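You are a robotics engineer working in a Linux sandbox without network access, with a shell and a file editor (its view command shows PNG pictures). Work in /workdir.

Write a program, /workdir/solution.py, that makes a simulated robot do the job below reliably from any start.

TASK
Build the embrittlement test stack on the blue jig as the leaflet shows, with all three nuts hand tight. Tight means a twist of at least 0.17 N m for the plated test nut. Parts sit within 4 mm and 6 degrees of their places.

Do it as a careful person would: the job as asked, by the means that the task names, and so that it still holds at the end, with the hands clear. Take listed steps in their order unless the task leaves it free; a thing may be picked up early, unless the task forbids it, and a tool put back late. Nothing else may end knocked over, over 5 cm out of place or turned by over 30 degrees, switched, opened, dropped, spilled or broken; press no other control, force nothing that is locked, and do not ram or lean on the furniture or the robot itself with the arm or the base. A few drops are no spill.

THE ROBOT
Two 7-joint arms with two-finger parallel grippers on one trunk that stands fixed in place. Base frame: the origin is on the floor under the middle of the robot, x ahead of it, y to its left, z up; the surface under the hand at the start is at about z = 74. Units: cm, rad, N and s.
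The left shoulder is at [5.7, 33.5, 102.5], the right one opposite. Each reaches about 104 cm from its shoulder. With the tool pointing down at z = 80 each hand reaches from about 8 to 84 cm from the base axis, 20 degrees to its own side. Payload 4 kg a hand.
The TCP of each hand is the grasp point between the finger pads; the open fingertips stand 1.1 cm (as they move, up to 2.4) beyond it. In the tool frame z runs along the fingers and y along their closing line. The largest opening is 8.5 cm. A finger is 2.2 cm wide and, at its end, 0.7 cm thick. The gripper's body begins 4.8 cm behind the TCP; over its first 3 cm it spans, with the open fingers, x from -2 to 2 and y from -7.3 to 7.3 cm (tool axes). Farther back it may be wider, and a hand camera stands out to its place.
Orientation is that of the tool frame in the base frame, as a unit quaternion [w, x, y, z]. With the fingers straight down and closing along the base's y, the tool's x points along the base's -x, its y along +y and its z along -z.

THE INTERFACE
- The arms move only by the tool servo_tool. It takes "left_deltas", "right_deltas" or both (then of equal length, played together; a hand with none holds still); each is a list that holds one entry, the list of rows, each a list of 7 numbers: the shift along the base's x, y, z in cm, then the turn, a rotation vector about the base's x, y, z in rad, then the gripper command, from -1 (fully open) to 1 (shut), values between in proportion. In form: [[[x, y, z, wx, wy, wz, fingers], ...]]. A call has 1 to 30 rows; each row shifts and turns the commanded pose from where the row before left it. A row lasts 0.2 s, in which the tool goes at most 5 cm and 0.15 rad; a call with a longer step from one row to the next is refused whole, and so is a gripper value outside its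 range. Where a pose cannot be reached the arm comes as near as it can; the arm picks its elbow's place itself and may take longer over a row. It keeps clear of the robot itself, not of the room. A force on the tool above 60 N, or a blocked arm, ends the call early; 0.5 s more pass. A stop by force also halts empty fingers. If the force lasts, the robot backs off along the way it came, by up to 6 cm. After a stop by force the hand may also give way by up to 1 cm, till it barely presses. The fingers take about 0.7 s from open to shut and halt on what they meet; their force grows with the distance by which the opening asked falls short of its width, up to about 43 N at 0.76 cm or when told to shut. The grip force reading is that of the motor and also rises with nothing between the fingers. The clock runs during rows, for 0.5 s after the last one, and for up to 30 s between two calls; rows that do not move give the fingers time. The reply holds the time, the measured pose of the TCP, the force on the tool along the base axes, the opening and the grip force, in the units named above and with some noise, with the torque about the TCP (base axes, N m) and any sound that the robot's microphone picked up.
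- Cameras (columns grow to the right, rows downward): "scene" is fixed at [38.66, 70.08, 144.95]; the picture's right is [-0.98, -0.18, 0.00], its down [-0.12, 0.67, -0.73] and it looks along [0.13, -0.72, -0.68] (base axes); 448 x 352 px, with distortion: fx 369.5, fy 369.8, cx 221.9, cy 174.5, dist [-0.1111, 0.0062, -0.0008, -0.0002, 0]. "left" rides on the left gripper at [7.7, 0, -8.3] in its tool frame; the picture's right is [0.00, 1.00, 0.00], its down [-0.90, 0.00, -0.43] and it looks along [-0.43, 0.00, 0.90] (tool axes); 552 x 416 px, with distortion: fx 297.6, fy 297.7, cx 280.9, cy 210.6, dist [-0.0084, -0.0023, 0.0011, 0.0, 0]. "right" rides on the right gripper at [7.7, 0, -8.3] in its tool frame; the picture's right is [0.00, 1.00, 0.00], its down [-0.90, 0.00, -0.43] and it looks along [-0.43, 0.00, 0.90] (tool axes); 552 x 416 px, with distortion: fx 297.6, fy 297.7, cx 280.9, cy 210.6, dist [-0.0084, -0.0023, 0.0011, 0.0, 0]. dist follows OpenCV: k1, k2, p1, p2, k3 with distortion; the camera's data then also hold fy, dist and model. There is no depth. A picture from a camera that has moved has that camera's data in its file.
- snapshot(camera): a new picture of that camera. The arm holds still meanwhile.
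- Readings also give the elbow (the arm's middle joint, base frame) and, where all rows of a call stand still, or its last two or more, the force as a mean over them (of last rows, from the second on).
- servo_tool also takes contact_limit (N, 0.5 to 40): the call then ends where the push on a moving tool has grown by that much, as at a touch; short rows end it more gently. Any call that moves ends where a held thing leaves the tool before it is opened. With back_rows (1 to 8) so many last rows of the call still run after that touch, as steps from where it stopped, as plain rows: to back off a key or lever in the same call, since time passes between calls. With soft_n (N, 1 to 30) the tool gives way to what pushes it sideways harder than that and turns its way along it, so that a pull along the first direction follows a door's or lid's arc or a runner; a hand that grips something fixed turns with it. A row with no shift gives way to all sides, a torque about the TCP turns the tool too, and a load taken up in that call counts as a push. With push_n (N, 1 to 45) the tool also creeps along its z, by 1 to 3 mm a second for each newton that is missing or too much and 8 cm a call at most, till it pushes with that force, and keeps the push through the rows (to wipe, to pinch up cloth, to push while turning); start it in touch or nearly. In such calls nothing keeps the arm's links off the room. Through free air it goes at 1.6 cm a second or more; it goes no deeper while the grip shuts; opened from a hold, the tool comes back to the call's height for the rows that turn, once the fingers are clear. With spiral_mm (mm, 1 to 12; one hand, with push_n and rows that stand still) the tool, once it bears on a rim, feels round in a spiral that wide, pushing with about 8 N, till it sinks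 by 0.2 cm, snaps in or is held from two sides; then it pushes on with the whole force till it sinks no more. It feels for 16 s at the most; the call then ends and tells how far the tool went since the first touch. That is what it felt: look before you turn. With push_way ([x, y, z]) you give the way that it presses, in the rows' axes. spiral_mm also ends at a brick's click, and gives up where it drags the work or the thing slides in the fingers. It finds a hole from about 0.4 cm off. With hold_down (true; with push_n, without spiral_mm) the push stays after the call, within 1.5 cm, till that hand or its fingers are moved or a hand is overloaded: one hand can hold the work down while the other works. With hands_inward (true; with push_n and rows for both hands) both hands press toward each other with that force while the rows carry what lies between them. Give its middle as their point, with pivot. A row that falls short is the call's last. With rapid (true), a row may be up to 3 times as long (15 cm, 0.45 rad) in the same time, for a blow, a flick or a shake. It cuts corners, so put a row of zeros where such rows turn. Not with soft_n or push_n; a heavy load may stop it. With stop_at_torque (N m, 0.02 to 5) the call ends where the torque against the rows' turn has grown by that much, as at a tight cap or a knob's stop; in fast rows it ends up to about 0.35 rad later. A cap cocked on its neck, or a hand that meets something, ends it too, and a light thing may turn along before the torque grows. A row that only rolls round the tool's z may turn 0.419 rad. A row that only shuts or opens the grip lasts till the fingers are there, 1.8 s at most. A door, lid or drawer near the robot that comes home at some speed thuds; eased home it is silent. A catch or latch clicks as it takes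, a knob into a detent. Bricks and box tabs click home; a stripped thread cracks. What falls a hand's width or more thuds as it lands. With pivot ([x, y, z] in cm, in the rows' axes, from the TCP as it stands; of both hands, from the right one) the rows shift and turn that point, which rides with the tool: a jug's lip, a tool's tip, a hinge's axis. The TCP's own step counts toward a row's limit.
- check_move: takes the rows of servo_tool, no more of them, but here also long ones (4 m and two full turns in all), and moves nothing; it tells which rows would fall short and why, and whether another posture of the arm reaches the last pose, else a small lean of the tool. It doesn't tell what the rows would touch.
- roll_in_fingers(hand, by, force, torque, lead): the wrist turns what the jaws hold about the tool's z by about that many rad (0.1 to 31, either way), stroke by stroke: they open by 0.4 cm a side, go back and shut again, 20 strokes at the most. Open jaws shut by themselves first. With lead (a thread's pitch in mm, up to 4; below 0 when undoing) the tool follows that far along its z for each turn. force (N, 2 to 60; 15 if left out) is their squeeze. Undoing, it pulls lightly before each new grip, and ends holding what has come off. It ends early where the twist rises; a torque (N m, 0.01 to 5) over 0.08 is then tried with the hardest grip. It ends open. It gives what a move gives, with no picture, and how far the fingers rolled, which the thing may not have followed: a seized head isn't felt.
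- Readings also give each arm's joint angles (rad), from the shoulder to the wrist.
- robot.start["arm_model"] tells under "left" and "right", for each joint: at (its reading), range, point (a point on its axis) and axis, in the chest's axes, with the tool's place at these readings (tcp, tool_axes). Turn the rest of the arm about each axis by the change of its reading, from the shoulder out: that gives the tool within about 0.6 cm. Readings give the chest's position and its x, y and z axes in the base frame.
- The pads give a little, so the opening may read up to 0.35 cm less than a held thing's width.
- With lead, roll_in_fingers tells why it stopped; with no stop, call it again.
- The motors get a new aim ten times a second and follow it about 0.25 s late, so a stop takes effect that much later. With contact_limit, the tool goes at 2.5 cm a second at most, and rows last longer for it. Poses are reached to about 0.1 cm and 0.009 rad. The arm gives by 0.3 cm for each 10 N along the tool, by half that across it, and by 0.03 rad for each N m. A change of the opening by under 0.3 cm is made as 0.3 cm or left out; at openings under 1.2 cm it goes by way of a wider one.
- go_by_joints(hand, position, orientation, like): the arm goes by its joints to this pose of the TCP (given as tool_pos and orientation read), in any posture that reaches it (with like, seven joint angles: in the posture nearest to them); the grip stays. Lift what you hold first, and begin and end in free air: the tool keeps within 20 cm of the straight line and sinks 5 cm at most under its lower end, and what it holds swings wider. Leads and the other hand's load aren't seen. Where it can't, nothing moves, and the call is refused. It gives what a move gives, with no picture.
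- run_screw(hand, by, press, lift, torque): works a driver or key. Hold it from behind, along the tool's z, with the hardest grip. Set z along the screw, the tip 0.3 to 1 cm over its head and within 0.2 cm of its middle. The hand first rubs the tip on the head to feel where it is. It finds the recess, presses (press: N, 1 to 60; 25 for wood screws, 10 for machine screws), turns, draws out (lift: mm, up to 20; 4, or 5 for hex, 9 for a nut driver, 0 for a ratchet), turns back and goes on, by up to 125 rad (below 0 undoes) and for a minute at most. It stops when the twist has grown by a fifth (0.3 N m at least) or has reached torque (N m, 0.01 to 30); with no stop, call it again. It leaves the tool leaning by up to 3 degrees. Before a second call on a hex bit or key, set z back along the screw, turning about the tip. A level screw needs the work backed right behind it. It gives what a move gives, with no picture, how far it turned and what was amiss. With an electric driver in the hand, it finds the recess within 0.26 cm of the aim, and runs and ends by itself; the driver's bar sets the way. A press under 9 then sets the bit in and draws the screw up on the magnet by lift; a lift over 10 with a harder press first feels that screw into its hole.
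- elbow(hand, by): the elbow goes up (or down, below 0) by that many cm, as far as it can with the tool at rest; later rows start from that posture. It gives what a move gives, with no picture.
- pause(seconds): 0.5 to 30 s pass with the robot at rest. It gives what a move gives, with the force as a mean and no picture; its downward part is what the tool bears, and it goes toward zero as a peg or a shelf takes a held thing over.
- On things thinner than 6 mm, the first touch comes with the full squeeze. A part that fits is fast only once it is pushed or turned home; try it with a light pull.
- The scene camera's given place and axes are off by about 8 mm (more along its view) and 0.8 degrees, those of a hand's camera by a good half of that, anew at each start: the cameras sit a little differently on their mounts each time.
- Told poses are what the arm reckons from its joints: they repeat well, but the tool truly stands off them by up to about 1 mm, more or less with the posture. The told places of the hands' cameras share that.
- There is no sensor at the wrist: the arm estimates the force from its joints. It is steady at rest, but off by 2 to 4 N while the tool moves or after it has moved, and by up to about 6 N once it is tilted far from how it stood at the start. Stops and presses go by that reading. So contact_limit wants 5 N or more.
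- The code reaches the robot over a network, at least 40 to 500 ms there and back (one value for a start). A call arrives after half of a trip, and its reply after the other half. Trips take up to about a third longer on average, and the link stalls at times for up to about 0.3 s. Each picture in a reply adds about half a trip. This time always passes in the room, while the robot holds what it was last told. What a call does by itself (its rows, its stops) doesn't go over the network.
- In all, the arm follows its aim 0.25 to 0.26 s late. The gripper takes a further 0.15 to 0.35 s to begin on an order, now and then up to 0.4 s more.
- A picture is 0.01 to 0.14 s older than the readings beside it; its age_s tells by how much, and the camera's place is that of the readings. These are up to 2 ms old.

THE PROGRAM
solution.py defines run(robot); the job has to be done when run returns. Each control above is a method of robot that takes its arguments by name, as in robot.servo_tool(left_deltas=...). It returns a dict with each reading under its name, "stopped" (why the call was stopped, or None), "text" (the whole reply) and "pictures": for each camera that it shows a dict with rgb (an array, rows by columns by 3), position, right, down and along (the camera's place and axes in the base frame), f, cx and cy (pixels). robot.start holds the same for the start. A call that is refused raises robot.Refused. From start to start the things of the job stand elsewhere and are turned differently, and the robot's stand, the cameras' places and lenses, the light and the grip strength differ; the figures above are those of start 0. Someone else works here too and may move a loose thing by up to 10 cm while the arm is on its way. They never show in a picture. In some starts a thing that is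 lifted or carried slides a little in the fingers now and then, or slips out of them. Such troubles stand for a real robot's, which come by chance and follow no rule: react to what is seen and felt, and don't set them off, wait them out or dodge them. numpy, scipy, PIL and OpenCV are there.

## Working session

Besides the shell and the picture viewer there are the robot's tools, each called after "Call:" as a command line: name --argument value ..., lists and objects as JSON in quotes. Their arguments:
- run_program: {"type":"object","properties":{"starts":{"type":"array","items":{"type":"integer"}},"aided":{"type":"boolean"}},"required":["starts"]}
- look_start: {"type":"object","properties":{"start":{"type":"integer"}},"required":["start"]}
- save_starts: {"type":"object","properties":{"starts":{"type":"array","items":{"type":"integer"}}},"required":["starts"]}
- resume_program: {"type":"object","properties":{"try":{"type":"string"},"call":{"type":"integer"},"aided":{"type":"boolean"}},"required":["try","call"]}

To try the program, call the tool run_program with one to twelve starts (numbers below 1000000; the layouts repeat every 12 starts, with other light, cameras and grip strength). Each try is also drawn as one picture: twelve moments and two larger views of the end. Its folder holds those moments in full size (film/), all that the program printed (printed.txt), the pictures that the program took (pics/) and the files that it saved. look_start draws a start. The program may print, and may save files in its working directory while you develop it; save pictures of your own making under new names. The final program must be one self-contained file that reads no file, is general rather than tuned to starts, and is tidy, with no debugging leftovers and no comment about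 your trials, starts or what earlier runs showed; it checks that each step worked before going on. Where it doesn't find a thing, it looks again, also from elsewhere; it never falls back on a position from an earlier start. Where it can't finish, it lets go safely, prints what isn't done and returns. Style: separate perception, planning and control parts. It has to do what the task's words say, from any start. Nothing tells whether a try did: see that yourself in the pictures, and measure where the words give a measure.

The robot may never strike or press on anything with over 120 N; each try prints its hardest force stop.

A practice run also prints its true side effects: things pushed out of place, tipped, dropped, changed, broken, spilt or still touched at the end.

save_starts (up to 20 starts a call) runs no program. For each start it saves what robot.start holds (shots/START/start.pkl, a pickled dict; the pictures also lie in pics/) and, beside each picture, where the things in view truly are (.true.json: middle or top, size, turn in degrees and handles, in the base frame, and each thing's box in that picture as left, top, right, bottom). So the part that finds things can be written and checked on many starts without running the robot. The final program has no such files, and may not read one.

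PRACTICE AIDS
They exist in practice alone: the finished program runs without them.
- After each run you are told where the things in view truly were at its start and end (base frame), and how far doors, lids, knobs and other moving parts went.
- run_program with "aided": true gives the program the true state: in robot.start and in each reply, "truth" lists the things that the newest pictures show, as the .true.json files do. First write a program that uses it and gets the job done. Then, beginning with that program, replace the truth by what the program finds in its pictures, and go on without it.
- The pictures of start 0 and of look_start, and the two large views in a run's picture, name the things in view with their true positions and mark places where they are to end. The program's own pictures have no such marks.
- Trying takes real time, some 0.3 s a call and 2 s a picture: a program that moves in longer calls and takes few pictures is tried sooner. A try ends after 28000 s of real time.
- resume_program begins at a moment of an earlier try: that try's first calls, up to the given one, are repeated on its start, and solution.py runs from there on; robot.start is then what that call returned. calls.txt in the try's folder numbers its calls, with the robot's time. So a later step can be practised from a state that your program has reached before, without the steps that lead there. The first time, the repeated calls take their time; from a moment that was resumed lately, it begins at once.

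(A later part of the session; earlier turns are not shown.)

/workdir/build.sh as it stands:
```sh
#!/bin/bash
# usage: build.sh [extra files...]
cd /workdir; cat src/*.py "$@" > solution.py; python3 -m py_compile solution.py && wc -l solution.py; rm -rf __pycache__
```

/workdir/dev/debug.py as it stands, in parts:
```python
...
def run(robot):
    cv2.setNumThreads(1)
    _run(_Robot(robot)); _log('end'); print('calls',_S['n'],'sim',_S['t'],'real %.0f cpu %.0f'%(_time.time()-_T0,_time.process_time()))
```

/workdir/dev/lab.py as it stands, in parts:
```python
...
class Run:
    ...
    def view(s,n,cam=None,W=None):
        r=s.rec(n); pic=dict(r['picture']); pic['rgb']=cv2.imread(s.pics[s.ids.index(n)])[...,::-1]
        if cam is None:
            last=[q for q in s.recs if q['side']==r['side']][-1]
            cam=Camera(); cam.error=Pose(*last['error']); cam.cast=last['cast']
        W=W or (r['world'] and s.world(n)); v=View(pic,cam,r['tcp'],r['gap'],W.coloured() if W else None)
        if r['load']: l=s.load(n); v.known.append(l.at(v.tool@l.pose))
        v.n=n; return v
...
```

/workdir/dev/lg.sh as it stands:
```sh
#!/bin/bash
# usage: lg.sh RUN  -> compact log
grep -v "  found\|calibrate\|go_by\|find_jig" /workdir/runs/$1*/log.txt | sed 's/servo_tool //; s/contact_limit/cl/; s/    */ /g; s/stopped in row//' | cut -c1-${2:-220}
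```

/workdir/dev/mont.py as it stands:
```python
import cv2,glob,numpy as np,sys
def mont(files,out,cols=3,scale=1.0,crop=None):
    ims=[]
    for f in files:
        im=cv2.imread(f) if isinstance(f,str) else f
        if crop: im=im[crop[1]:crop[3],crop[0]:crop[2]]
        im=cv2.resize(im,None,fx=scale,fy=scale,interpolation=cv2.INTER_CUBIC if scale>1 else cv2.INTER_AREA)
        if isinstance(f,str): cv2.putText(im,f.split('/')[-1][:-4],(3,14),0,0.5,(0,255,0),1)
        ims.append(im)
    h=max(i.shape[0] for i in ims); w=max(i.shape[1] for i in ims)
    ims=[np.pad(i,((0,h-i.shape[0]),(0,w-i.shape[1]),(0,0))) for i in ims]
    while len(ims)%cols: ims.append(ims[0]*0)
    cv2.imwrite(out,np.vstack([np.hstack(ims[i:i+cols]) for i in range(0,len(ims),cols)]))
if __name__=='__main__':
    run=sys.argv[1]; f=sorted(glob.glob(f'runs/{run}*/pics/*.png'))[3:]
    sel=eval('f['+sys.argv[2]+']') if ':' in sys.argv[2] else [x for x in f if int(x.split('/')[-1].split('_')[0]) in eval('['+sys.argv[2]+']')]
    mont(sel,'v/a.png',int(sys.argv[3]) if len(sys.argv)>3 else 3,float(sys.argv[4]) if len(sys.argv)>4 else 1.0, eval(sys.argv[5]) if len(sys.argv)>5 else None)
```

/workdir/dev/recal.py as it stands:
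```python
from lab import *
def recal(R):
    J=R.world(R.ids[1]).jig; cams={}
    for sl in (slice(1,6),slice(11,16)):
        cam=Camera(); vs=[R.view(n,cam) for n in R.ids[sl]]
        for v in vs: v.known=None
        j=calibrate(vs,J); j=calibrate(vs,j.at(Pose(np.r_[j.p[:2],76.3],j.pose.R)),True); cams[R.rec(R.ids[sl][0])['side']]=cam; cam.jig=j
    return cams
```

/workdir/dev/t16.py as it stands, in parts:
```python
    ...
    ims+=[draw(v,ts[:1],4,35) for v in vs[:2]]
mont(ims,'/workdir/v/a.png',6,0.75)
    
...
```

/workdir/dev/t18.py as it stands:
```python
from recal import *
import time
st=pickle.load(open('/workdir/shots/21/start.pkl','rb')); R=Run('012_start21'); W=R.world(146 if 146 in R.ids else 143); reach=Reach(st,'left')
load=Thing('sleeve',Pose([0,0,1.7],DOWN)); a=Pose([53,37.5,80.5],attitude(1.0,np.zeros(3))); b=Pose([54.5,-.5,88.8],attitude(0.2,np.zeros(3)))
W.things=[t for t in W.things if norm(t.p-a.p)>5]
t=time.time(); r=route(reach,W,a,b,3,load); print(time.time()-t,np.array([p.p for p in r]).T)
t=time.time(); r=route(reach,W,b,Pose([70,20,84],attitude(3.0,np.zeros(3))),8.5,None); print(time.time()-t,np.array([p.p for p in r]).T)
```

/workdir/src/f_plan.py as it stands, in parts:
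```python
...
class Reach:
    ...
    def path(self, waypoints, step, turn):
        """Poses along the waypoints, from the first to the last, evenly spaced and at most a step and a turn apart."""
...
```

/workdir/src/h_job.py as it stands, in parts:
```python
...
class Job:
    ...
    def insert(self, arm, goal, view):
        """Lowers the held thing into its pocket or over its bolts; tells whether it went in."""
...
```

```bash
cd /workdir/dev; sed -i 's/146 if 146 in R.ids else 143/139/' t18.py; python3 t18.py; cd ..; sed -i "s/'real %.0f cpu %.0f'%(_time.time()-_T0,_time.process_time()))/'real %.0f cpu %.0f MB %.0f'%(_time.time()-_T0,_time.process_time(),__import__('resource').getrusage(0).ru_maxrss\/1024))/" dev/debug.py; ./build.sh dev/debug.py; (nohup sh -c 'for i in $(seq 40); do free -m | sed -n 2p; ps -eo rss,pcpu,comm --sort=-rss | sed -n 2p; sleep 20; done' > /tmp/mem.txt 2>&1 &)
```

```text
0.03614044189453125 [[53.   53.12 53.23 53.35 53.46 53.58 53.69 53.81 53.92 54.04 54.15 54.27 54.38 54.5  54.5 ]
 [37.5  34.58 31.65 28.73 25.81 22.88 19.96 17.04 14.12 11.19  8.27  5.35  2.42 -0.5  -0.5 ]
 [81.77 81.78 82.42 83.05 83.69 84.33 86.11 88.61 89.25 89.25 89.25 89.16 89.16 89.16 88.8 ]]
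0.004114866256713867 [[54.5  56.05 57.6  59.15 60.7  62.25 63.8  65.35 66.9  68.45 70.   70.  ]
 [-0.5   1.55  3.6   5.65  7.7   9.75 11.8  13.85 15.9  17.95 20.   20.  ]
 [88.8  88.8  88.32 87.84 87.36 86.88 86.61 86.61 86.61 86.61 86.61 84.  ]]
2011 solution.py
```

Call:
run_program --starts '[12,14,15,17,19,22]' --aided true

```text
start 12: the program ran to its end; ended at 2677 s after 787 calls; force stops 0; side effects: none; picture: runs/013_start12/film.png
truly, at the start (base frame, cm): hardened plate middle [69.5, 5.0, 76.3], turned -90.0 degrees; hardened plate middle [69.5, -15.0, 76.3], turned -90.0 degrees; plated test bolt middle [52.4, -8.1, 77.7], turned 179.0 degrees; spacer sleeve middle [75.0, 23.6, 76.2], turned 140.0 degrees; hardened washer middle [58.0, -20.5, 76.0], turned -90.0 degrees; plated test bolt middle [57.8, 32.2, 75.0], turned -63.0 degrees; spacer sleeve middle [67.5, 18.5, 76.2], turned 35.0 degrees; hardened washer middle [58.0, -27.0, 76.0], turned -90.0 degrees; plated test bolt middle [50.2, 26.0, 77.7], turned 162.0 degrees; spacer sleeve middle [44.0, 2.3, 75.2], turned -112.0 degrees; hardened washer middle [58.0, -33.5, 76.0], turned -90.0 degrees; plated test nut middle [74.2, -34.5, 75.7], turned -150.0 degrees; plated test nut middle [53.0, -31.4, 75.3], turned 103.0 degrees; plated test nut middle [67.2, -42.1, 74.7], turned 68.0 degrees; bolt jig middle [59.5, -5.0, 76.3], turned -90.0 degrees; beige kit board middle [66.5, -5.0, 75.0], turned -90.0 degrees
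truly, at the end (base frame, cm): hardened plate middle [69.5, 5.0, 76.3], turned -90.0 degrees; hardened plate middle [69.5, -15.0, 76.3], turned -90.0 degrees; plated test bolt middle [59.5, -5.0, 80.5], turned 151.0 degrees; spacer sleeve middle [75.0, 23.6, 76.2], turned 140.0 degrees; hardened washer middle [58.0, -20.5, 76.0], turned -90.0 degrees; plated test bolt middle [60.7, -15.7, 77.4], turned 45.0 degrees; spacer sleeve middle [67.5, 18.5, 76.2], turned 35.0 degrees; hardened washer middle [58.0, -27.0, 76.0], turned -90.0 degrees; plated test bolt middle [59.5, 0.5, 80.5], turned 151.0 degrees; spacer sleeve middle [44.0, 2.3, 75.2], turned -112.0 degrees; hardened washer middle [58.0, -33.5, 76.0], turned -90.0 degrees; plated test nut middle [74.2, -34.5, 75.7], turned -150.0 degrees; plated test nut middle [53.0, -31.5, 75.3], turned 108.0 degrees; plated test nut middle [67.2, -42.1, 74.7], turned 68.0 degrees
Trying anew: the left arm was stopped: stopped in row 13 (left hand): the arm was blocked (upper arm on something outside); the commanded pose is now the measured one
Trying anew: the bolt is not to be seen where it was
Trying anew: the bolt does not sit as it should
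Trying anew: the right arm fell short
Trying anew: the bolt is not to be seen where it was
Trying anew: the bolt is not to be seen where it was
Trying anew: the bolt does not sit as it should
Trying anew: the bolt does not sit as it should
Not done: the bolts, the lower plate, the sleeves, the upper plate, the washers, the nuts (no bolt is to be found within reach)
calls 787 sim 2676.6 real 4044 cpu 1267 MB 559

start 14: the program ran to its end; ended at 1353 s after 427 calls; force stops 0; side effects: none; picture: runs/013_start14/film.png
truly, at the start (base frame, cm): hardened plate middle [64.5, 10.0, 76.3], turned -90.0 degrees; hardened plate middle [64.5, -10.0, 76.3], turned -90.0 degrees; plated test bolt middle [65.2, 22.7, 78.7], turned -109.0 degrees; spacer sleeve middle [40.6, 10.0, 75.2], turned 177.0 degrees; hardened washer middle [53.0, -15.5, 76.0], turned -90.0 degrees; plated test bolt middle [58.5, 16.4, 78.7], turned -119.0 degrees; spacer sleeve middle [66.7, 35.1, 75.2], turned 28.0 degrees; hardened washer middle [53.0, -22.0, 76.0], turned -90.0 degrees; plated test bolt middle [46.3, -1.4, 77.7], turned 71.0 degrees; spacer sleeve middle [71.8, -9.3, 76.2], turned -105.0 degrees; hardened washer middle [53.0, -28.5, 76.0], turned -90.0 degrees; plated test nut middle [67.5, -25.4, 75.7], turned 80.0 degrees; plated test nut middle [55.2, -34.6, 75.2], turned 2.0 degrees; plated test nut middle [45.0, -25.9, 74.7], turned -35.0 degrees; bolt jig middle [54.5, 0.0, 76.3], turned -90.0 degrees; beige kit board middle [61.5, 0.0, 75.0], turned -90.0 degrees
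truly, at the end (base frame, cm): hardened plate middle [54.6, 0.0, 78.3], turned -90.0 degrees; hardened plate middle [54.5, 0.1, 81.8], turned -90.0 degrees; plated test bolt middle [54.5, 0.0, 80.5], turned -153.0 degrees; spacer sleeve middle [54.6, -5.6, 80.0], turned 140.0 degrees; hardened washer middle [54.6, -5.4, 82.5], turned -88.0 degrees; plated test bolt middle [54.5, -5.5, 80.5], turned -154.0 degrees; spacer sleeve middle [54.6, 0.1, 80.0], turned -78.0 degrees; hardened washer middle [54.6, 5.6, 82.5], turned -54.0 degrees; plated test bolt middle [54.5, 5.5, 80.5], turned 86.0 degrees; spacer sleeve middle [54.5, 5.6, 80.0], turned -90.0 degrees; hardened washer middle [54.6, 0.1, 82.5], turned -45.0 degrees; plated test nut middle [54.5, 5.5, 83.4], turned 131.0 degrees; plated test nut middle [54.5, -5.5, 83.4], turned 12.0 degrees; plated test nut middle [54.5, 0.0, 83.4], turned 137.0 degrees; yellow duster middle [56.7, -48.9, 75.8], its own corners [[60.4, -41.7, 74.1], [64.5, -53.1, 74.1], [59.3, -56.4, 75.6], [48.5, -49.9, 74.1]], 23% lying open; blue t-shirt middle [61.3, 47.2, 78.4], its own corners (two of the hem, then the upper outer ends) [[62.0, 37.8, 74.3], [59.4, 48.2, 74.2], [74.1, 39.1, 75.2], [55.3, 40.3, 74.1]], the middle of its top edge [64.4, 58.2, 74.5], 12% lying open
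Done: the bolts
Done: the lower plate
Trying anew: the sleeve does not sit as it should
Done: the sleeves
Done: the upper plate
Trying anew: the washer slipped out of the right hand
Done: the washers
Trying anew: the nut slipped out of the right hand
Done: the nuts
calls 427 sim 1352.7 real 2791 cpu 127 MB 535

start 15: the program ran to its end; ended at 1612 s after 559 calls; force stops 0; side effects: none; picture: runs/013_start15/film.png
truly, at the start (base frame, cm): hardened plate middle [64.5, 10.0, 76.3], turned -90.0 degrees; hardened plate middle [64.5, -10.0, 76.3], turned -90.0 degrees; plated test bolt middle [46.4, 2.4, 77.7], turned -167.0 degrees; spacer sleeve middle [62.1, 24.4, 76.2], turned -166.0 degrees; hardened washer middle [53.0, -15.5, 76.0], turned -90.0 degrees; plated test bolt middle [79.1, 33.5, 77.7], turned 29.0 degrees; spacer sleeve middle [71.4, 29.3, 76.2], turned 145.0 degrees; hardened washer middle [53.0, -22.0, 76.0], turned -90.0 degrees; plated test bolt middle [43.1, 31.6, 77.7], turned 0.0 degrees; spacer sleeve middle [59.3, 31.7, 76.2], turned 27.0 degrees; hardened washer middle [53.0, -28.5, 76.0], turned -90.0 degrees; plated test nut middle [46.7, 8.0, 74.7], turned 0.0 degrees; plated test nut middle [45.9, -2.4, 74.7], turned -107.0 degrees; plated test nut middle [48.0, -29.9, 75.3], turned -54.0 degrees; bolt jig middle [54.5, 0.0, 76.3], turned -90.0 degrees; blue t-shirt middle [61.3, 47.2, 78.4], its own corners (two of the hem, then the upper outer ends) [[62.0, 37.8, 74.3], [59.4, 48.2, 74.2], [74.1, 39.1, 75.2], [55.3, 40.3, 74.1]], the middle of its top edge [64.4, 58.2, 74.5], 12% lying open
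truly, at the end (base frame, cm): hardened plate middle [54.6, 0.0, 81.8], turned -90.0 degrees; hardened plate middle [54.5, 0.0, 78.3], turned -91.0 degrees; plated test bolt middle [54.5, 5.5, 80.5], turned -154.0 degrees; spacer sleeve middle [54.5, -0.1, 80.0], turned 167.0 degrees; hardened washer middle [54.5, -5.5, 82.5], turned -92.0 degrees; plated test bolt middle [54.5, -5.5, 80.5], turned -94.0 degrees; spacer sleeve middle [54.5, 5.5, 80.0], turned 104.0 degrees; hardened washer middle [54.5, 0.0, 82.5], turned -59.0 degrees; plated test bolt middle [54.5, 0.0, 80.5], turned 26.0 degrees; spacer sleeve middle [54.5, -5.5, 80.0], turned -48.0 degrees; hardened washer middle [54.5, 5.5, 82.5], turned -59.0 degrees; plated test nut middle [54.5, 5.5, 83.4], turned 13.0 degrees; plated test nut middle [54.5, 0.0, 83.4], turned -105.0 degrees; plated test nut middle [54.5, -5.5, 83.4], turned -49.0 degrees; yellow duster middle [56.7, -48.9, 75.8], its own corners [[60.4, -41.7, 74.1], [64.5, -53.1, 74.1], [59.3, -56.4, 75.6], [48.5, -49.9, 74.1]], 23% lying open; blue t-shirt middle [61.3, 47.2, 78.4], its own corners (two of the hem, then the upper outer ends) [[62.0, 37.8, 74.3], [59.4, 48.2, 74.2], [74.1, 39.1, 75.2], [55.3, 40.3, 74.1]], the middle of its top edge [64.4, 58.2, 74.5], 12% lying open
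Trying anew: the bolt slipped out of the left hand
Trying anew: the bolt slipped out of the left hand
Trying anew: the bolt is not to be seen where it was
Trying anew: the fingers met something beside the bolt
Trying anew: the fingers met something beside the bolt
Trying anew: the fingers met something beside the bolt
Trying anew: the bolt slipped out of the left hand
Trying anew: the bolt slipped out of the left hand
Done: the bolts
Done: the lower plate
Done: the sleeves
Done: the upper plate
Done: the washers
Done: the nuts
calls 559 sim 1612.3 real 2936 cpu 188 MB 527

start 17: the program ran to its end; ended at 1342 s after 440 calls; force stops 0; side effects: none; picture: runs/013_start17/film.png
truly, at the start (base frame, cm): hardened plate middle [69.5, 15.0, 76.3], turned -90.0 degrees; hardened plate middle [69.5, -5.0, 76.3], turned -90.0 degrees; plated test bolt middle [50.9, 8.6, 77.7], turned -72.0 degrees; spacer sleeve middle [76.4, 12.2, 76.2], turned -75.0 degrees; hardened washer middle [58.0, -10.5, 76.0], turned -90.0 degrees; plated test bolt middle [70.2, 44.0, 75.3], turned -2.0 degrees; spacer sleeve middle [60.5, 36.1, 76.2], turned 17.0 degrees; hardened washer middle [58.0, -17.0, 76.0], turned -90.0 degrees; plated test bolt middle [77.9, 40.5, 77.7], turned -132.0 degrees; spacer sleeve middle [61.2, 19.1, 76.2], turned -117.0 degrees; hardened washer middle [58.0, -23.5, 76.0], turned -90.0 degrees; plated test nut middle [76.1, -17.1, 75.7], turned 38.0 degrees; plated test nut middle [70.4, -18.7, 75.7], turned -109.0 degrees; plated test nut middle [48.8, -23.3, 74.7], turned -107.0 degrees; bolt jig middle [59.5, 5.0, 76.3], turned -90.0 degrees; beige kit board middle [66.5, 5.0, 75.0], turned -90.0 degrees
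truly, at the end (base frame, cm): hardened plate middle [59.5, 5.0, 81.8], turned -89.0 degrees; hardened plate middle [59.5, 5.0, 78.3], turned -89.0 degrees; plated test bolt middle [59.5, 10.5, 80.5], turned -94.0 degrees; spacer sleeve middle [59.6, -0.5, 80.0], turned -89.0 degrees; hardened washer middle [59.5, 5.1, 82.5], turned -75.0 degrees; plated test bolt middle [59.5, -0.5, 80.5], turned 146.0 degrees; spacer sleeve middle [59.5, 5.0, 80.0], turned -15.0 degrees; hardened washer middle [59.6, -0.5, 82.5], turned -88.0 degrees; plated test bolt middle [59.5, 5.0, 80.5], turned -153.0 degrees; spacer sleeve middle [59.4, 10.5, 80.0], turned -119.0 degrees; hardened washer middle [59.5, 10.5, 82.5], turned -57.0 degrees; plated test nut middle [59.5, 10.5, 83.4], turned -153.0 degrees; plated test nut middle [59.5, -0.5, 83.4], turned -65.0 degrees; plated test nut middle [59.5, 5.0, 83.4], turned -46.0 degrees
Trying anew: the bolt slipped out of the left hand
Done: the bolts
Done: the lower plate
Trying anew: the sleeve is not to be seen where it was
Done: the sleeves
Done: the upper plate
Done: the washers
Done: the nuts
calls 440 sim 1342.0 real 2757 cpu 97 MB 530

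start 19: the program ran to its end; ended at 1286 s after 410 calls; force stops 0; side effects: none; picture: runs/013_start19/film.png
truly, at the start (base frame, cm): hardened plate middle [69.5, 20.0, 76.3], turned -90.0 degrees; hardened plate middle [69.5, 0.0, 76.3], turned -90.0 degrees; plated test bolt middle [63.2, 25.0, 78.7], turned -117.0 degrees; spacer sleeve middle [69.7, 33.4, 76.2], turned -76.0 degrees; hardened washer middle [58.0, -5.5, 76.0], turned -90.0 degrees; plated test bolt middle [44.2, 44.4, 77.7], turned 120.0 degrees; spacer sleeve middle [78.3, 34.2, 76.2], turned -144.0 degrees; hardened washer middle [58.0, -12.0, 76.0], turned -90.0 degrees; plated test bolt middle [72.9, 46.0, 77.7], turned -32.0 degrees; spacer sleeve middle [75.7, 21.3, 76.2], turned 43.0 degrees; hardened washer middle [58.0, -18.5, 76.0], turned -90.0 degrees; plated test nut middle [74.8, -18.2, 75.7], turned -90.0 degrees; plated test nut middle [56.2, -24.6, 74.7], turned 11.0 degrees; plated test nut middle [70.5, -24.4, 75.2], turned -7.0 degrees; blue t-shirt middle [66.3, 57.2, 78.4], its own corners (two of the hem, then the upper outer ends) [[67.0, 47.8, 74.3], [64.4, 58.2, 74.2], [79.1, 49.1, 75.2], [60.3, 50.3, 74.1]], the middle of its top edge [69.4, 68.2, 74.5], 12% lying open; bolt jig middle [59.5, 10.0, 76.3], turned -90.0 degrees
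truly, at the end (base frame, cm): hardened plate middle [59.6, 9.9, 81.8], turned -90.0 degrees; hardened plate middle [59.6, 10.0, 78.3], turned -89.0 degrees; plated test bolt middle [59.5, 10.0, 80.5], turned -153.0 degrees; hardened washer middle [59.5, 15.5, 82.5], turned -59.0 degrees; plated test bolt middle [59.5, 15.5, 80.5], turned 86.0 degrees; hardened washer middle [59.5, 10.0, 82.5], turned -77.0 degrees; plated test bolt middle [59.5, 4.5, 80.5], turned -93.0 degrees; hardened washer middle [59.5, 4.5, 82.5], turned -58.0 degrees; plated test nut middle [59.5, 4.5, 83.4], turned -47.0 degrees; plated test nut middle [59.5, 10.0, 83.4], turned 93.0 degrees; plated test nut middle [59.5, 15.5, 83.4], turned 42.0 degrees
Done: the bolts
Done: the lower plate
Done: the sleeves
Done: the upper plate
Done: the washers
Trying anew: the nut is not to be seen where it was
Done: the nuts
calls 410 sim 1285.7 real 2552 cpu 106 MB 551

start 22: the program ran to its end; ended at 1305 s after 445 calls; force stops 0; side effects: none; picture: runs/013_start22/film.png
truly, at the start (base frame, cm): hardened plate middle [69.5, 5.0, 76.3], turned -90.0 degrees; hardened plate middle [69.5, -15.0, 76.3], turned -90.0 degrees; plated test bolt middle [78.5, 22.0, 78.7], turned 169.0 degrees; spacer sleeve middle [60.6, 8.0, 76.2], turned 3.0 degrees; hardened washer middle [58.0, -20.5, 76.0], turned -90.0 degrees; plated test bolt middle [76.7, 3.4, 78.7], turned 116.0 degrees; spacer sleeve middle [56.8, 27.5, 76.2], turned -169.0 degrees; hardened washer middle [58.0, -27.0, 76.0], turned -90.0 degrees; plated test bolt middle [48.4, -10.8, 75.0], turned 177.0 degrees; spacer sleeve middle [75.0, 9.1, 76.2], turned -19.0 degrees; hardened washer middle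 [58.0, -33.5, 76.0], turned -90.0 degrees; plated test nut middle [76.7, -28.4, 75.7], turned 10.0 degrees; plated test nut middle [71.6, -35.2, 75.7], turned 92.0 degrees; plated test nut middle [62.2, -40.0, 74.7], turned 36.0 degrees; bolt jig middle [59.5, -5.0, 76.3], turned -90.0 degrees; blue t-shirt middle [66.2, 42.2, 78.4], its own corners (two of the hem, then the upper outer ends) [[67.0, 32.8, 74.3], [64.4, 43.2, 74.2], [79.1, 34.1, 75.2], [60.3, 35.3, 74.1]], the middle of its top edge [69.4, 53.2, 74.5], 12% lying open
truly, at the end (base frame, cm): hardened plate middle [59.5, -4.9, 78.3], turned -90.0 degrees; hardened plate middle [59.4, -5.0, 81.8], turned -90.0 degrees; plated test bolt middle [59.5, -5.0, 80.5], turned 146.0 degrees; hardened washer middle [59.5, 0.5, 82.5], turned -79.0 degrees; plated test bolt middle [59.5, 0.5, 80.5], turned 26.0 degrees; spacer sleeve middle [59.5, -10.5, 80.0], turned 90.0 degrees; hardened washer middle [59.4, -5.0, 82.5], turned -76.0 degrees; plated test bolt middle [59.5, -10.5, 80.5], turned 28.0 degrees; hardened washer middle [59.5, -10.5, 82.5], turned -60.0 degrees; plated test nut middle [59.5, -10.5, 83.4], turned 60.0 degrees; plated test nut middle [59.5, 0.5, 83.4], turned 178.0 degrees; plated test nut middle [59.5, -5.0, 83.4], turned 77.0 degrees
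Trying anew: the bolt slipped out of the left hand
Done: the bolts
Done: the lower plate
Done: the sleeves
Done: the upper plate
Done: the washers
Trying anew: the nut slipped out of the right hand
Done: the nuts
calls 445 sim 1304.6 real 2551 cpu 105 MB 524
```

```bash
cd /workdir; sed -n '9,14p;31,34p' /tmp/mem.txt; dev/lg.sh 013_start12 215 | sed -n '4,70p' | grep -v "shift\|present\|cl': 8"
```

```text
Mem:            3984         640        3236          13         330        3344
111032 4.8 python3.13
Mem:            3984        1056        2820          13         330        2928
208880 4.3 python3.13
Mem:            3984        1193        2673          13         340        2790
208940 3.3 python3.13
Mem:            3984        3014         873          13         319         970
555388 19.6 python3.13
Mem:            3984        2774        1121          13         312        1210
560768 21.6 python3.13
[54  108  113] sweep right (33, (30, 90, 30, 60, 120)) [46, 48, 50, 52, 54]
[54  108  342] hull 11612
[59  148  377] find_fallen bolt [57, 59] ['bolt[50.16 26.11 77.78] t0 y43 s1.08 e9.5', 'bolt[57.84 32.3  75.02] t94 y118 s0.97 e10.5', 'bolt[52.45 -8.06 77.78] t0 y59 s0.68 e3.0']
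[59  148  377] examine [50.14 26.16 77.79] ('bolt',) [57, 59] ['bolt[50.16 26.11 77.78] t0 y43 s1.08 e9.5 err[-0.04  0.11  0.08] tilt 0 yaw 162.0']
[60  148  379] grasp left bolt[50.16 26.11 77.78] t0 y43 s1.08 e9.5 tcp [50.16 26.11 81.56] lean 0 spin 37 open 3.4 w 1.6 slack 27.3 seat
[66  163  393] picked gap 1.57 load [ 0.03 -0. 3.81] err[-0.04  0.12  0.05] tilt 0 yaw 162.0
[69  167  399] in_hand 69 d [-0.06  0.01 -0.  ] rot [0.01 0.66 1.39] s1.06 err[0.12 0.12 0.  ] tilt 1 yaw 149.0
[71  172  406] insert True off [ 0.1  -0.09  0.06] err[-0.01  0.2 0.02] tilt 0 yaw 151.0
[75  176  413] in_seat [75] ('d', array([ 0.04, -0.1 ,  0.08]), 's1.20') err[-0.01  0.2 0.02] tilt 0 yaw 151.0
[79  184  425] find_fallen bolt [77, 79] ['bolt[57.77 32.35 75.05] t93 y176 s1.00 e10.7', 'bolt[52.45 -8.06 77.78] t0 y59 s0.68 e3.0']
[79  184  425] examine [57.84 32.3  75.02] ('bolt',) [77, 79] ['bolt[57.77 32.35 75.05] t93 y176 s1.00 e10.7 err[-0.03  0.15  0.05] tilt 94 yaw -63.0']
[80  184  428] grasp left bolt[57.77 32.35 75.05] t93 y176 s1.00 e10.7 tcp [58.3  30.18 77.18] lean 40 spin 146 open 2.3 w 1.6 slack 13.1 DETOUR
[86  198  459] picked gap 1.59 load [-0.42  0. 3.14] err[-0.08  0.25  0.02] tilt 94 yaw -76.0
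[90  206  474] in_hand 90 d [ 0.14  0. -0.2 ] rot [0.02 3.05 2.56] s1.21 err[0.14 0.06 0.13] tilt 96 yaw 108.0
[92  210  479] {'cl': 7.0} [39.44, -7.87, 77.45] gap 1.59 F [0.0, 0.1, -0.5]  7 (left hand): TOUCH 
[94  213  481] set_down True
[100  228  498] find_fallen bolt [98, 100] ['bolt[41.44 -7.34 75.19] t89 y8 s0.75 e6.2', 'bolt[52.45 -8.06 77.78] t0 y59 s0.68 e3.0']
[100  228  498] examine [41.51 -7.84 75.16] ('bolt',) [98, 100] ['bolt[41.44 -7.34 75.19] t89 y8 s0.75 e6.2 err[0.04 0.26 0.19] tilt 94 yaw 179.0']
[103  242  514] grasp left bolt[41.44 -7.34 75.19] t89 y8 s0.75 e6.2 tcp [42.92 -7.32 76.93] lean 29 spin 39 open 3.4 w 1.6 slack 7.5 DETOUR
[109  254  525] picked gap 1.57 load [ 0.42 -0. 2.21] err[0.11 0.1  0.23] tilt 94 yaw -175.0
[112  261  539] in_hand 112 d [-0.11  0.04  0.35] rot [-13.38 7.35  -6.75] s1.00 err[ 0.37 -0.16  0.05] tilt 8 yaw -31.0
[115  268  546] in_hand 115 d [-0. -0.02 -0.  ] rot [-41.3 -1.42 -17.54] s0.97 err[ 0.12  0.07 -0.25] tilt 91 yaw -164.0
[117  272  551] {'cl': 7.0} [42.98, -9.26, 76.86] gap 1.57 F [0.4, 2.9, -0.3]  
[119  275  554] set_down True
[125  293  576] find_fallen bolt [123, 125] ['bolt[ 41.82 -10.94  75.54] t82 y7 s0.80 e7.1', 'bolt[52.45 -8.06 77.78] t0 y59 s0.68 e3.0']
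[125  293  576] examine [ 41.52 -10.84  75.2 ] ('bolt',) [123, 125] ['bolt[ 41.82 -10.94  75.54] t82 y7 s0.80 e7.1 err[0.12 0.46 0.54] tilt 94 yaw 179.0']
[128  306  586] grasp left bolt[ 41.82 -10.94  75.54] t82 y7 s0.80 e7.1 tcp [ 41.28 -10.97  76.92] lean 32 spin 43 open 3.4 w 1.6 slack 5.9 DETOUR
[134  318  597] picked gap 1.57 load [-1.27  0. 0.93] err[0.21 0.11 0.53] tilt 94 yaw 170.0
[137  325  611] in_hand 137 d [-0.06  0.08  0.38] rot [ 0.43 12.33 -0.17] s1.10 err[0.13 0.04 0.16] tilt 12 yaw -29.0
[140  332  618] in_hand 140 d [-0.41 -0.05  0.4 ] rot [-38.69  -5.7  -24.41] s1.06 err[ 0.29  0.08 -0.37] tilt 93 yaw 165.0
[143  338  626] in_hand 143 d [ 0.04 -0.02 -0.  ] rot [-37.2 1.63 -25.89] s1.11 err[ 0.56 -0.31  0.21] tilt 7 yaw -28.0
[145  349  642] {} [41.69, -8.57, 80.29] gap 1.57 F [0.1, 0.9, -0.9]  13 (left hand): the arm was blocked (upper arm on something outside) 
[145  349  642] MISHAP set_down the left arm was stopped:  13 (left hand): the arm was blocked (upper arm on something outside); the commanded pose is now the measured one
[145  349  642] recover
[149  361  660] in_hand 149 d [-0. 0.06  0.  ] rot [-24.87 0.86 -14.93] s1.03 err[ 0.54 -0.17  0.27] tilt 6 yaw -28.0
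[151  365  664] {'cl': 7.0} [40.25, -8.97, 77.68] gap 1.57 F [-1.1, 0.3, -2.0]  
[153  369  667] set_down True
[159  384  691] find_fallen bolt [157, 159] ['bolt[53.56 -5.77 75.94] t98 y80 s0.77 e5.6', 'bolt[ 40.84 -10.25  77.77] t0 y15 s0.65 e3.0']
[159  384  691] examine [ 41.52 -10.84  77.77] ('bolt', 25) [157, 159] ['bolt[53.56 -5.77 75.94] t98 y80 s0.77 e5.6 err[ 1.16  2.33 -1.76] tilt 0 yaw 179.0', 'bolt[ 40.84 -10.25  77.77] t0 y15 s0.65 e3.0 err[-0.06 -
[164  407  721] find_fallen bolt [161, 164] ['bolt[ 41.14 -10.49  77.78] t0 y7 s0.71 e4.4', 'bolt[ 54.23 -18.53  75.52] t90 y132 s0.70 e5.2', 'bolt[51.9  -8.48 77.96] t1 y55 s0.70 e4.2', 'bolt[ 54.03 -11.67  75.67] 
[164  407  721] examine [ 41.52 -10.84  77.77] ('bolt', 31) [161, 164] ['bolt[ 54.03 -11.67  75.67] t93 y-67 s0.68 e5.0 err[ 1.63 -3.57 -2.03] tilt 0 yaw 179.0', 'bolt[51.9  -8.48 77.96] t1 y55 s0.70 e4.2 err[-0.5  
[169  433  759] find_fallen bolt [167, 169] ['bolt[ 41. -10.23  78.15] t2 y4 s0.80 e5.6', 'bolt[ 53.91 -25.74  76.19] t88 y85 s0.72 e5.4', 'bolt[ 53.81 -18.49  76.33] t91 y-51 s0.68 e4.9', 'bolt[51.67 -7.93 77.77] t
[169  433  759] examine [ 41.52 -10.84  77.77] ('bolt', 38) [167, 169] ['bolt[ 41. -10.23  78.15] t2 y4 s0.80 e5.6 err[ 0.1  -0.03  0.45] tilt 0 yaw -56.0', 'bolt[ 53.81 -18.49  76.33] t91 y-51 s0.68 e4.9 err[  1.41
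[173  458  791] find_fallen bolt [171, 173] ['bolt[51.12 -8.22 77.77] t0 y58 s0.74 e3.9', 'bolt[ 40.68 -10.08  77.81] t2 y3 s0.74 e4.2', 'bolt[ 53.91 -25.74  76.19] t88 y85 s0.72 e5.4', 'bolt[ 53.81 -18.49  76.33] t
[173  458  791] examine [ 41. -10.23  78.15] ('bolt',) [171, 173] ['bolt[ 40.68 -10.08  77.81] t2 y3 s0.74 e4.2 err[-0.22  0.12  0.11] tilt 0 yaw -56.0']
[174  458  796] grasp right bolt[ 40.68 -10.08  77.81] t2 y3 s0.74 e4.2 tcp [ 40.82 -10.15  81.58] lean 2 spin 44 open 3.4 w 1.6 slack 29.6 seat
[176  470  799] MISHAP pick the bolt is not to be seen where it was
[176  470  799] recover
[181  477  815] find_fallen bolt [179, 181] ['bolt[ 53.91 -25.74  76.19] t88 y85 s0.72 e5.4', 'bolt[ 40.67 -10.33  77.88] t1 y62 s0.70 e3.8', 'bolt[51.69 -8.47 77.91] t2 y1 s0.69 e4.2', 'bolt[ 55.82 -35.04  76.04] t
[181  477  815] examine [ 40.68 -10.08  77.81] ('bolt', 25) [179, 181] ['bolt[ 40.67 -10.33  77.88] t1 y62 s0.70 e3.8 err[-0.23 -0.13  0.18] tilt 0 yaw -56.0', 'bolt[51.69 -8.47 77.91] t2 y1 s0.69 e4.2 err[-0.71 -0.
[185  494  840] find_fallen bolt [183, 185] ['bolt[ 41.1  -10.04  77.85] t1 y4 s0.78 e5.3', 'bolt[51.75 -8.01 78.08] t2 y59 s0.78 e5.3', 'bolt[ 53.91 -25.74  76.19] t88 y85 s0.72 e5.4', 'bolt[ 55.82 -35.04  76.04] t
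[185  494  840] examine [ 40.68 -10.08  77.81] ('bolt', 31) [183, 185] ['bolt[ 41.1  -10.04  77.85] t1 y4 s0.78 e5.3 err[0.2  0.16 0.15] tilt 0 yaw -56.0', 'bolt[51.75 -8.01 78.08] t2 y59 s0.78 e5.3 err[-0.65  0.09 
[190  516  871] find_fallen bolt [188, 190] ['bolt[ 40.9  -10.53  78.1 ] t1 y4 s0.88 e7.3', 'bolt[51.86 -8.54 77.78] t0 y52 s0.82 e6.7', 'bolt[ 53.91 -25.74  76.19] t88 y85 s0.72 e5.4', 'bolt[53.79  4.02 76.02] t95 
[190  516  871] examine [ 40.68 -10.08  77.81] ('bolt', 38) [188, 190] ['bolt[51.86 -8.54 77.78] t0 y52 s0.82 e6.7 err[-0.54 -0.44  0.08] tilt 0 yaw 179.0', 'bolt[ 40.9  -10.53  78.1 ] t1 y4 s0.88 e7.3 err[ 0. -0.33
[194  537  896] find_fallen bolt [192, 194] ['bolt[53.76 -5.63 75.45] t95 y145 s0.86 e4.7', 'bolt[ 53.91 -25.74  76.19] t88 y85 s0.72 e5.4', 'bolt[53.79  4.02 76.02] t95 y-87 s0.69 e5.2', 'bolt[ 40.74 -10.21  77.77]
[194  537  896] examine [ 40.9  -10.53  78.1 ] ('bolt',) [192, 194] ['bolt[ 40.74 -10.21  77.77] t0 y22 s0.60 e2.3 err[-0.16 -0.01  0.07] tilt 0 yaw -56.0']
```

```bash
cd /workdir; for s in 12 14 15 17 19 22; do grep -A1 "calibrate" runs/013_start$s/log.txt | grep "calibrate" | cut -c16-200 | sed 's/calibrate 5 jig//; s/t0 y-90//; s/tilt 0 yaw -90.0//; s/e0.0//'; echo; done | head -16; ls runs/013_start12/film; python3 - <<'EOF'
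import sys; sys.path.insert(0,'/workdir/dev')
from lab import *
R=Run('013_start12')
for n in (134,137,140,143,149):
    if n in R.ids:
        v=R.view(n); print(n,v.tool.p,v.tool.axis,v.tool.R[:,0])
mont([R.pics[R.ids.index(n)] for n in (98,100,112,115,137,143)],'/workdir/v/a.png',3,0.75)
EOF
```

```text
[59.56 -4.93 76.03]  s1.30  err[ 0.06  0.07 -0.27]  cam [-0.18 -0.09 -0.07] [ 0.04  0.15 -0.03] cast -0.14
[59.53 -4.93 76.4 ]  s1.30  err[0.03 0.07 0.1 ]  cam [-0.2   0.01 -0.39] [-0.04  0.22 -0.03] cast -0.14
[59.47 -4.68 76.31]  s1.30  err[-0.03  0.32  0.01]  cam [-0.18  0.43  0.49] [-0.48 -0.02  0.14] cast -0.26
[59.47 -4.67 76.25]  s1.30  err[-0.03  0.33 -0.05]  cam [-0.19  0.44  0.52] [-0.41  0.03  0.15] cast -0.27

[54.49 -0.04 76.13]  s1.32  err[-0.01 -0.04 -0.17]  cam [ 0.03 -0.81 -0.55] [ 0.18 -0.5  -0.16] cast -0.04
[54.49 -0.04 76.29]  s1.32  err[-0.01 -0.04 -0.01]  cam [ 0.03 -0.76 -0.69] [ 0.14 -0.51 -0.16] cast -0.04
[54.45  0.03 76.17] t0 y-91 s1.32  err[-0.05  0.03 -0.13]  cam [-0.72  0.19 -0.25] [-0.3   0.04  0.01] cast 0.03
[54.45  0.03 76.33] t0 y-91 s1.32  err[-0.05  0.03  0.03]  cam [-0.72  0.25 -0.39] [-0.3   0.04  0.01] cast 0.03

[54.46 -0.   76.15]  s1.26  err[-0.04 -0.   -0.15]  cam [0.46 0.04 0.15] [ 0.12 -0.11 -0.13] cast 0.01
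[54.46 -0.   76.29]  s1.26  err[-0.04 -0.   -0.01]  cam [0.46 0.1  0.03] [ 0.11 -0.11 -0.12] cast 0.01
[54.46 -0.01 76.09]  s1.26  err[-0.04 -0.01 -0.21]  cam [ 0.04  0.39 -0.08] [0.25 0.11 0.04] cast 0.11
[54.46 -0.01 76.28]  s1.26  err[-0.04 -0.01 -0.02]  cam [ 0.04  0.47 -0.25] [0.24 0.11 0.04] cast 0.11

[59.5   4.92 76.05]  s1.27  err[ 0.   -0.08 -0.25]  cam [ 0.34 -0.2  -0.3 ] [ 0.41  0.21 -0.03] cast -0.14
00_0s.png
01_60s.png
02_105s.png
03_217s.png
04_356s.png
05_613s.png
06_894s.png
07_1244s.png
08_1541s.png
09_1927s.png
10_2270s.png
11_2677s.png
137 [ 40.08 -10.11  81.39] [ 0.66 -0.38 -0.65] [-0.56  0.32 -0.76]
140 [ 41.2  -10.94  80.89] [-0.52 -0.   -0.85] [-0.85  0.    0.52]
143 [39.39 -9.64 81.29] [ 0.72 -0.39 -0.57] [-0.49  0.3  -0.82]
149 [39.24 -9.78 81.32] [ 0.73 -0.38 -0.56] [-0.48  0.29 -0.83]
```

View /workdir/v/a.png

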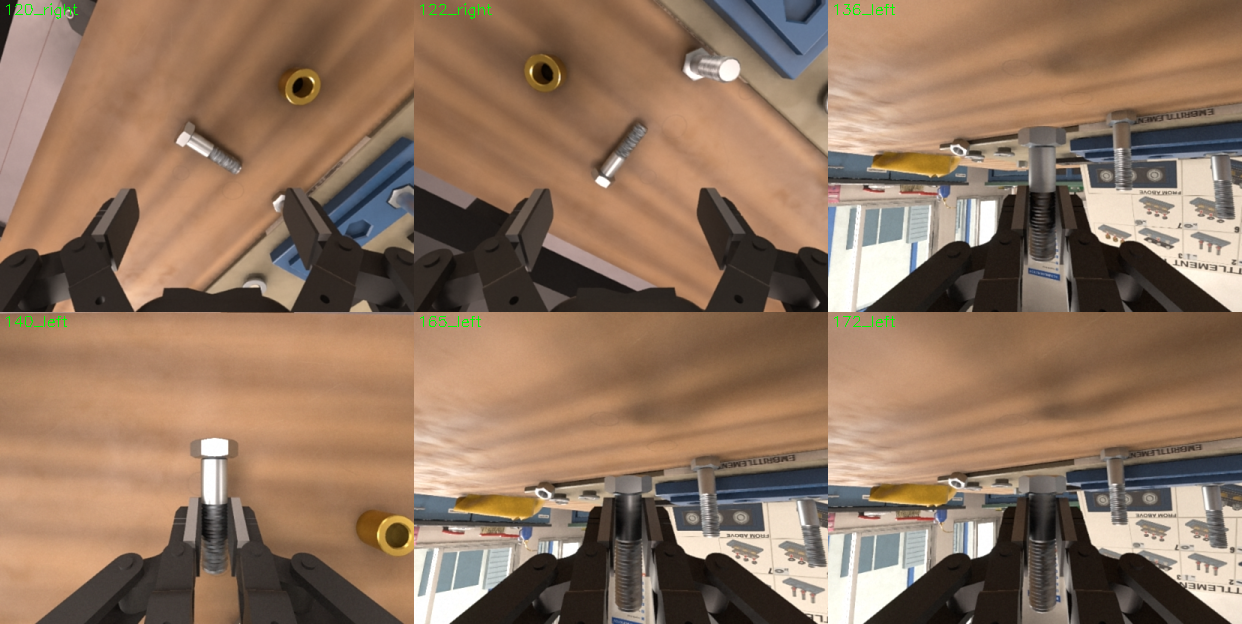

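```bash
cd /workdir && ls && wc -l src/* && ls dev runs && cat build.sh && cat dev/lg.sh
```

```text
build.sh
dev
pics
runs
shots
solution.py
src
start0
v
  116 src/a_head.py
  251 src/b_shapes.py
  390 src/c_vision.py
  196 src/d_find.py
  158 src/e_world.py
  329 src/f_plan.py
  136 src/g_control.py
  359 src/h_job.py
 1935 total
dev:
base.py
debug.py
e1.py
e2.py
e3.py
e4.py
e5.py
e6.py
lab.py
lg.sh
mont.py
only1.py
only5.py
recal.py
t1.py
t10.py
t11.py
t12.py
t13.py
t14.py
t15.py
t16.py
t17.py
t18.py
t2.py
t3.py
t4.py
t5.py
t6.py
t7.py
t8.py
t9.py

runs:
003_start2
004_start2
005_start2
006_start4
007_start4
008_start4
009_start4
010_start0
010_start10
010_start3
010_start5
010_start7
010_start9
011_start4
012_start12
012_start13
012_start15
012_start17
012_start21
012_start22
013_start12
013_start14
013_start15
013_start17
013_start19
013_start22
#!/bin/bash
# usage: build.sh [extra files...]
cd /workdir; cat src/*.py "$@" > solution.py; python3 -m py_compile solution.py && wc -l solution.py; rm -rf __pycache__
#!/bin/bash
# usage: lg.sh RUN  -> compact log
grep -v "  found\|calibrate\|go_by\|find_jig" /workdir/runs/$1*/log.txt | sed 's/servo_tool //; s/contact_limit/cl/; s/    */ /g; s/stopped in row//' | cut -c1-${2:-220}
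```

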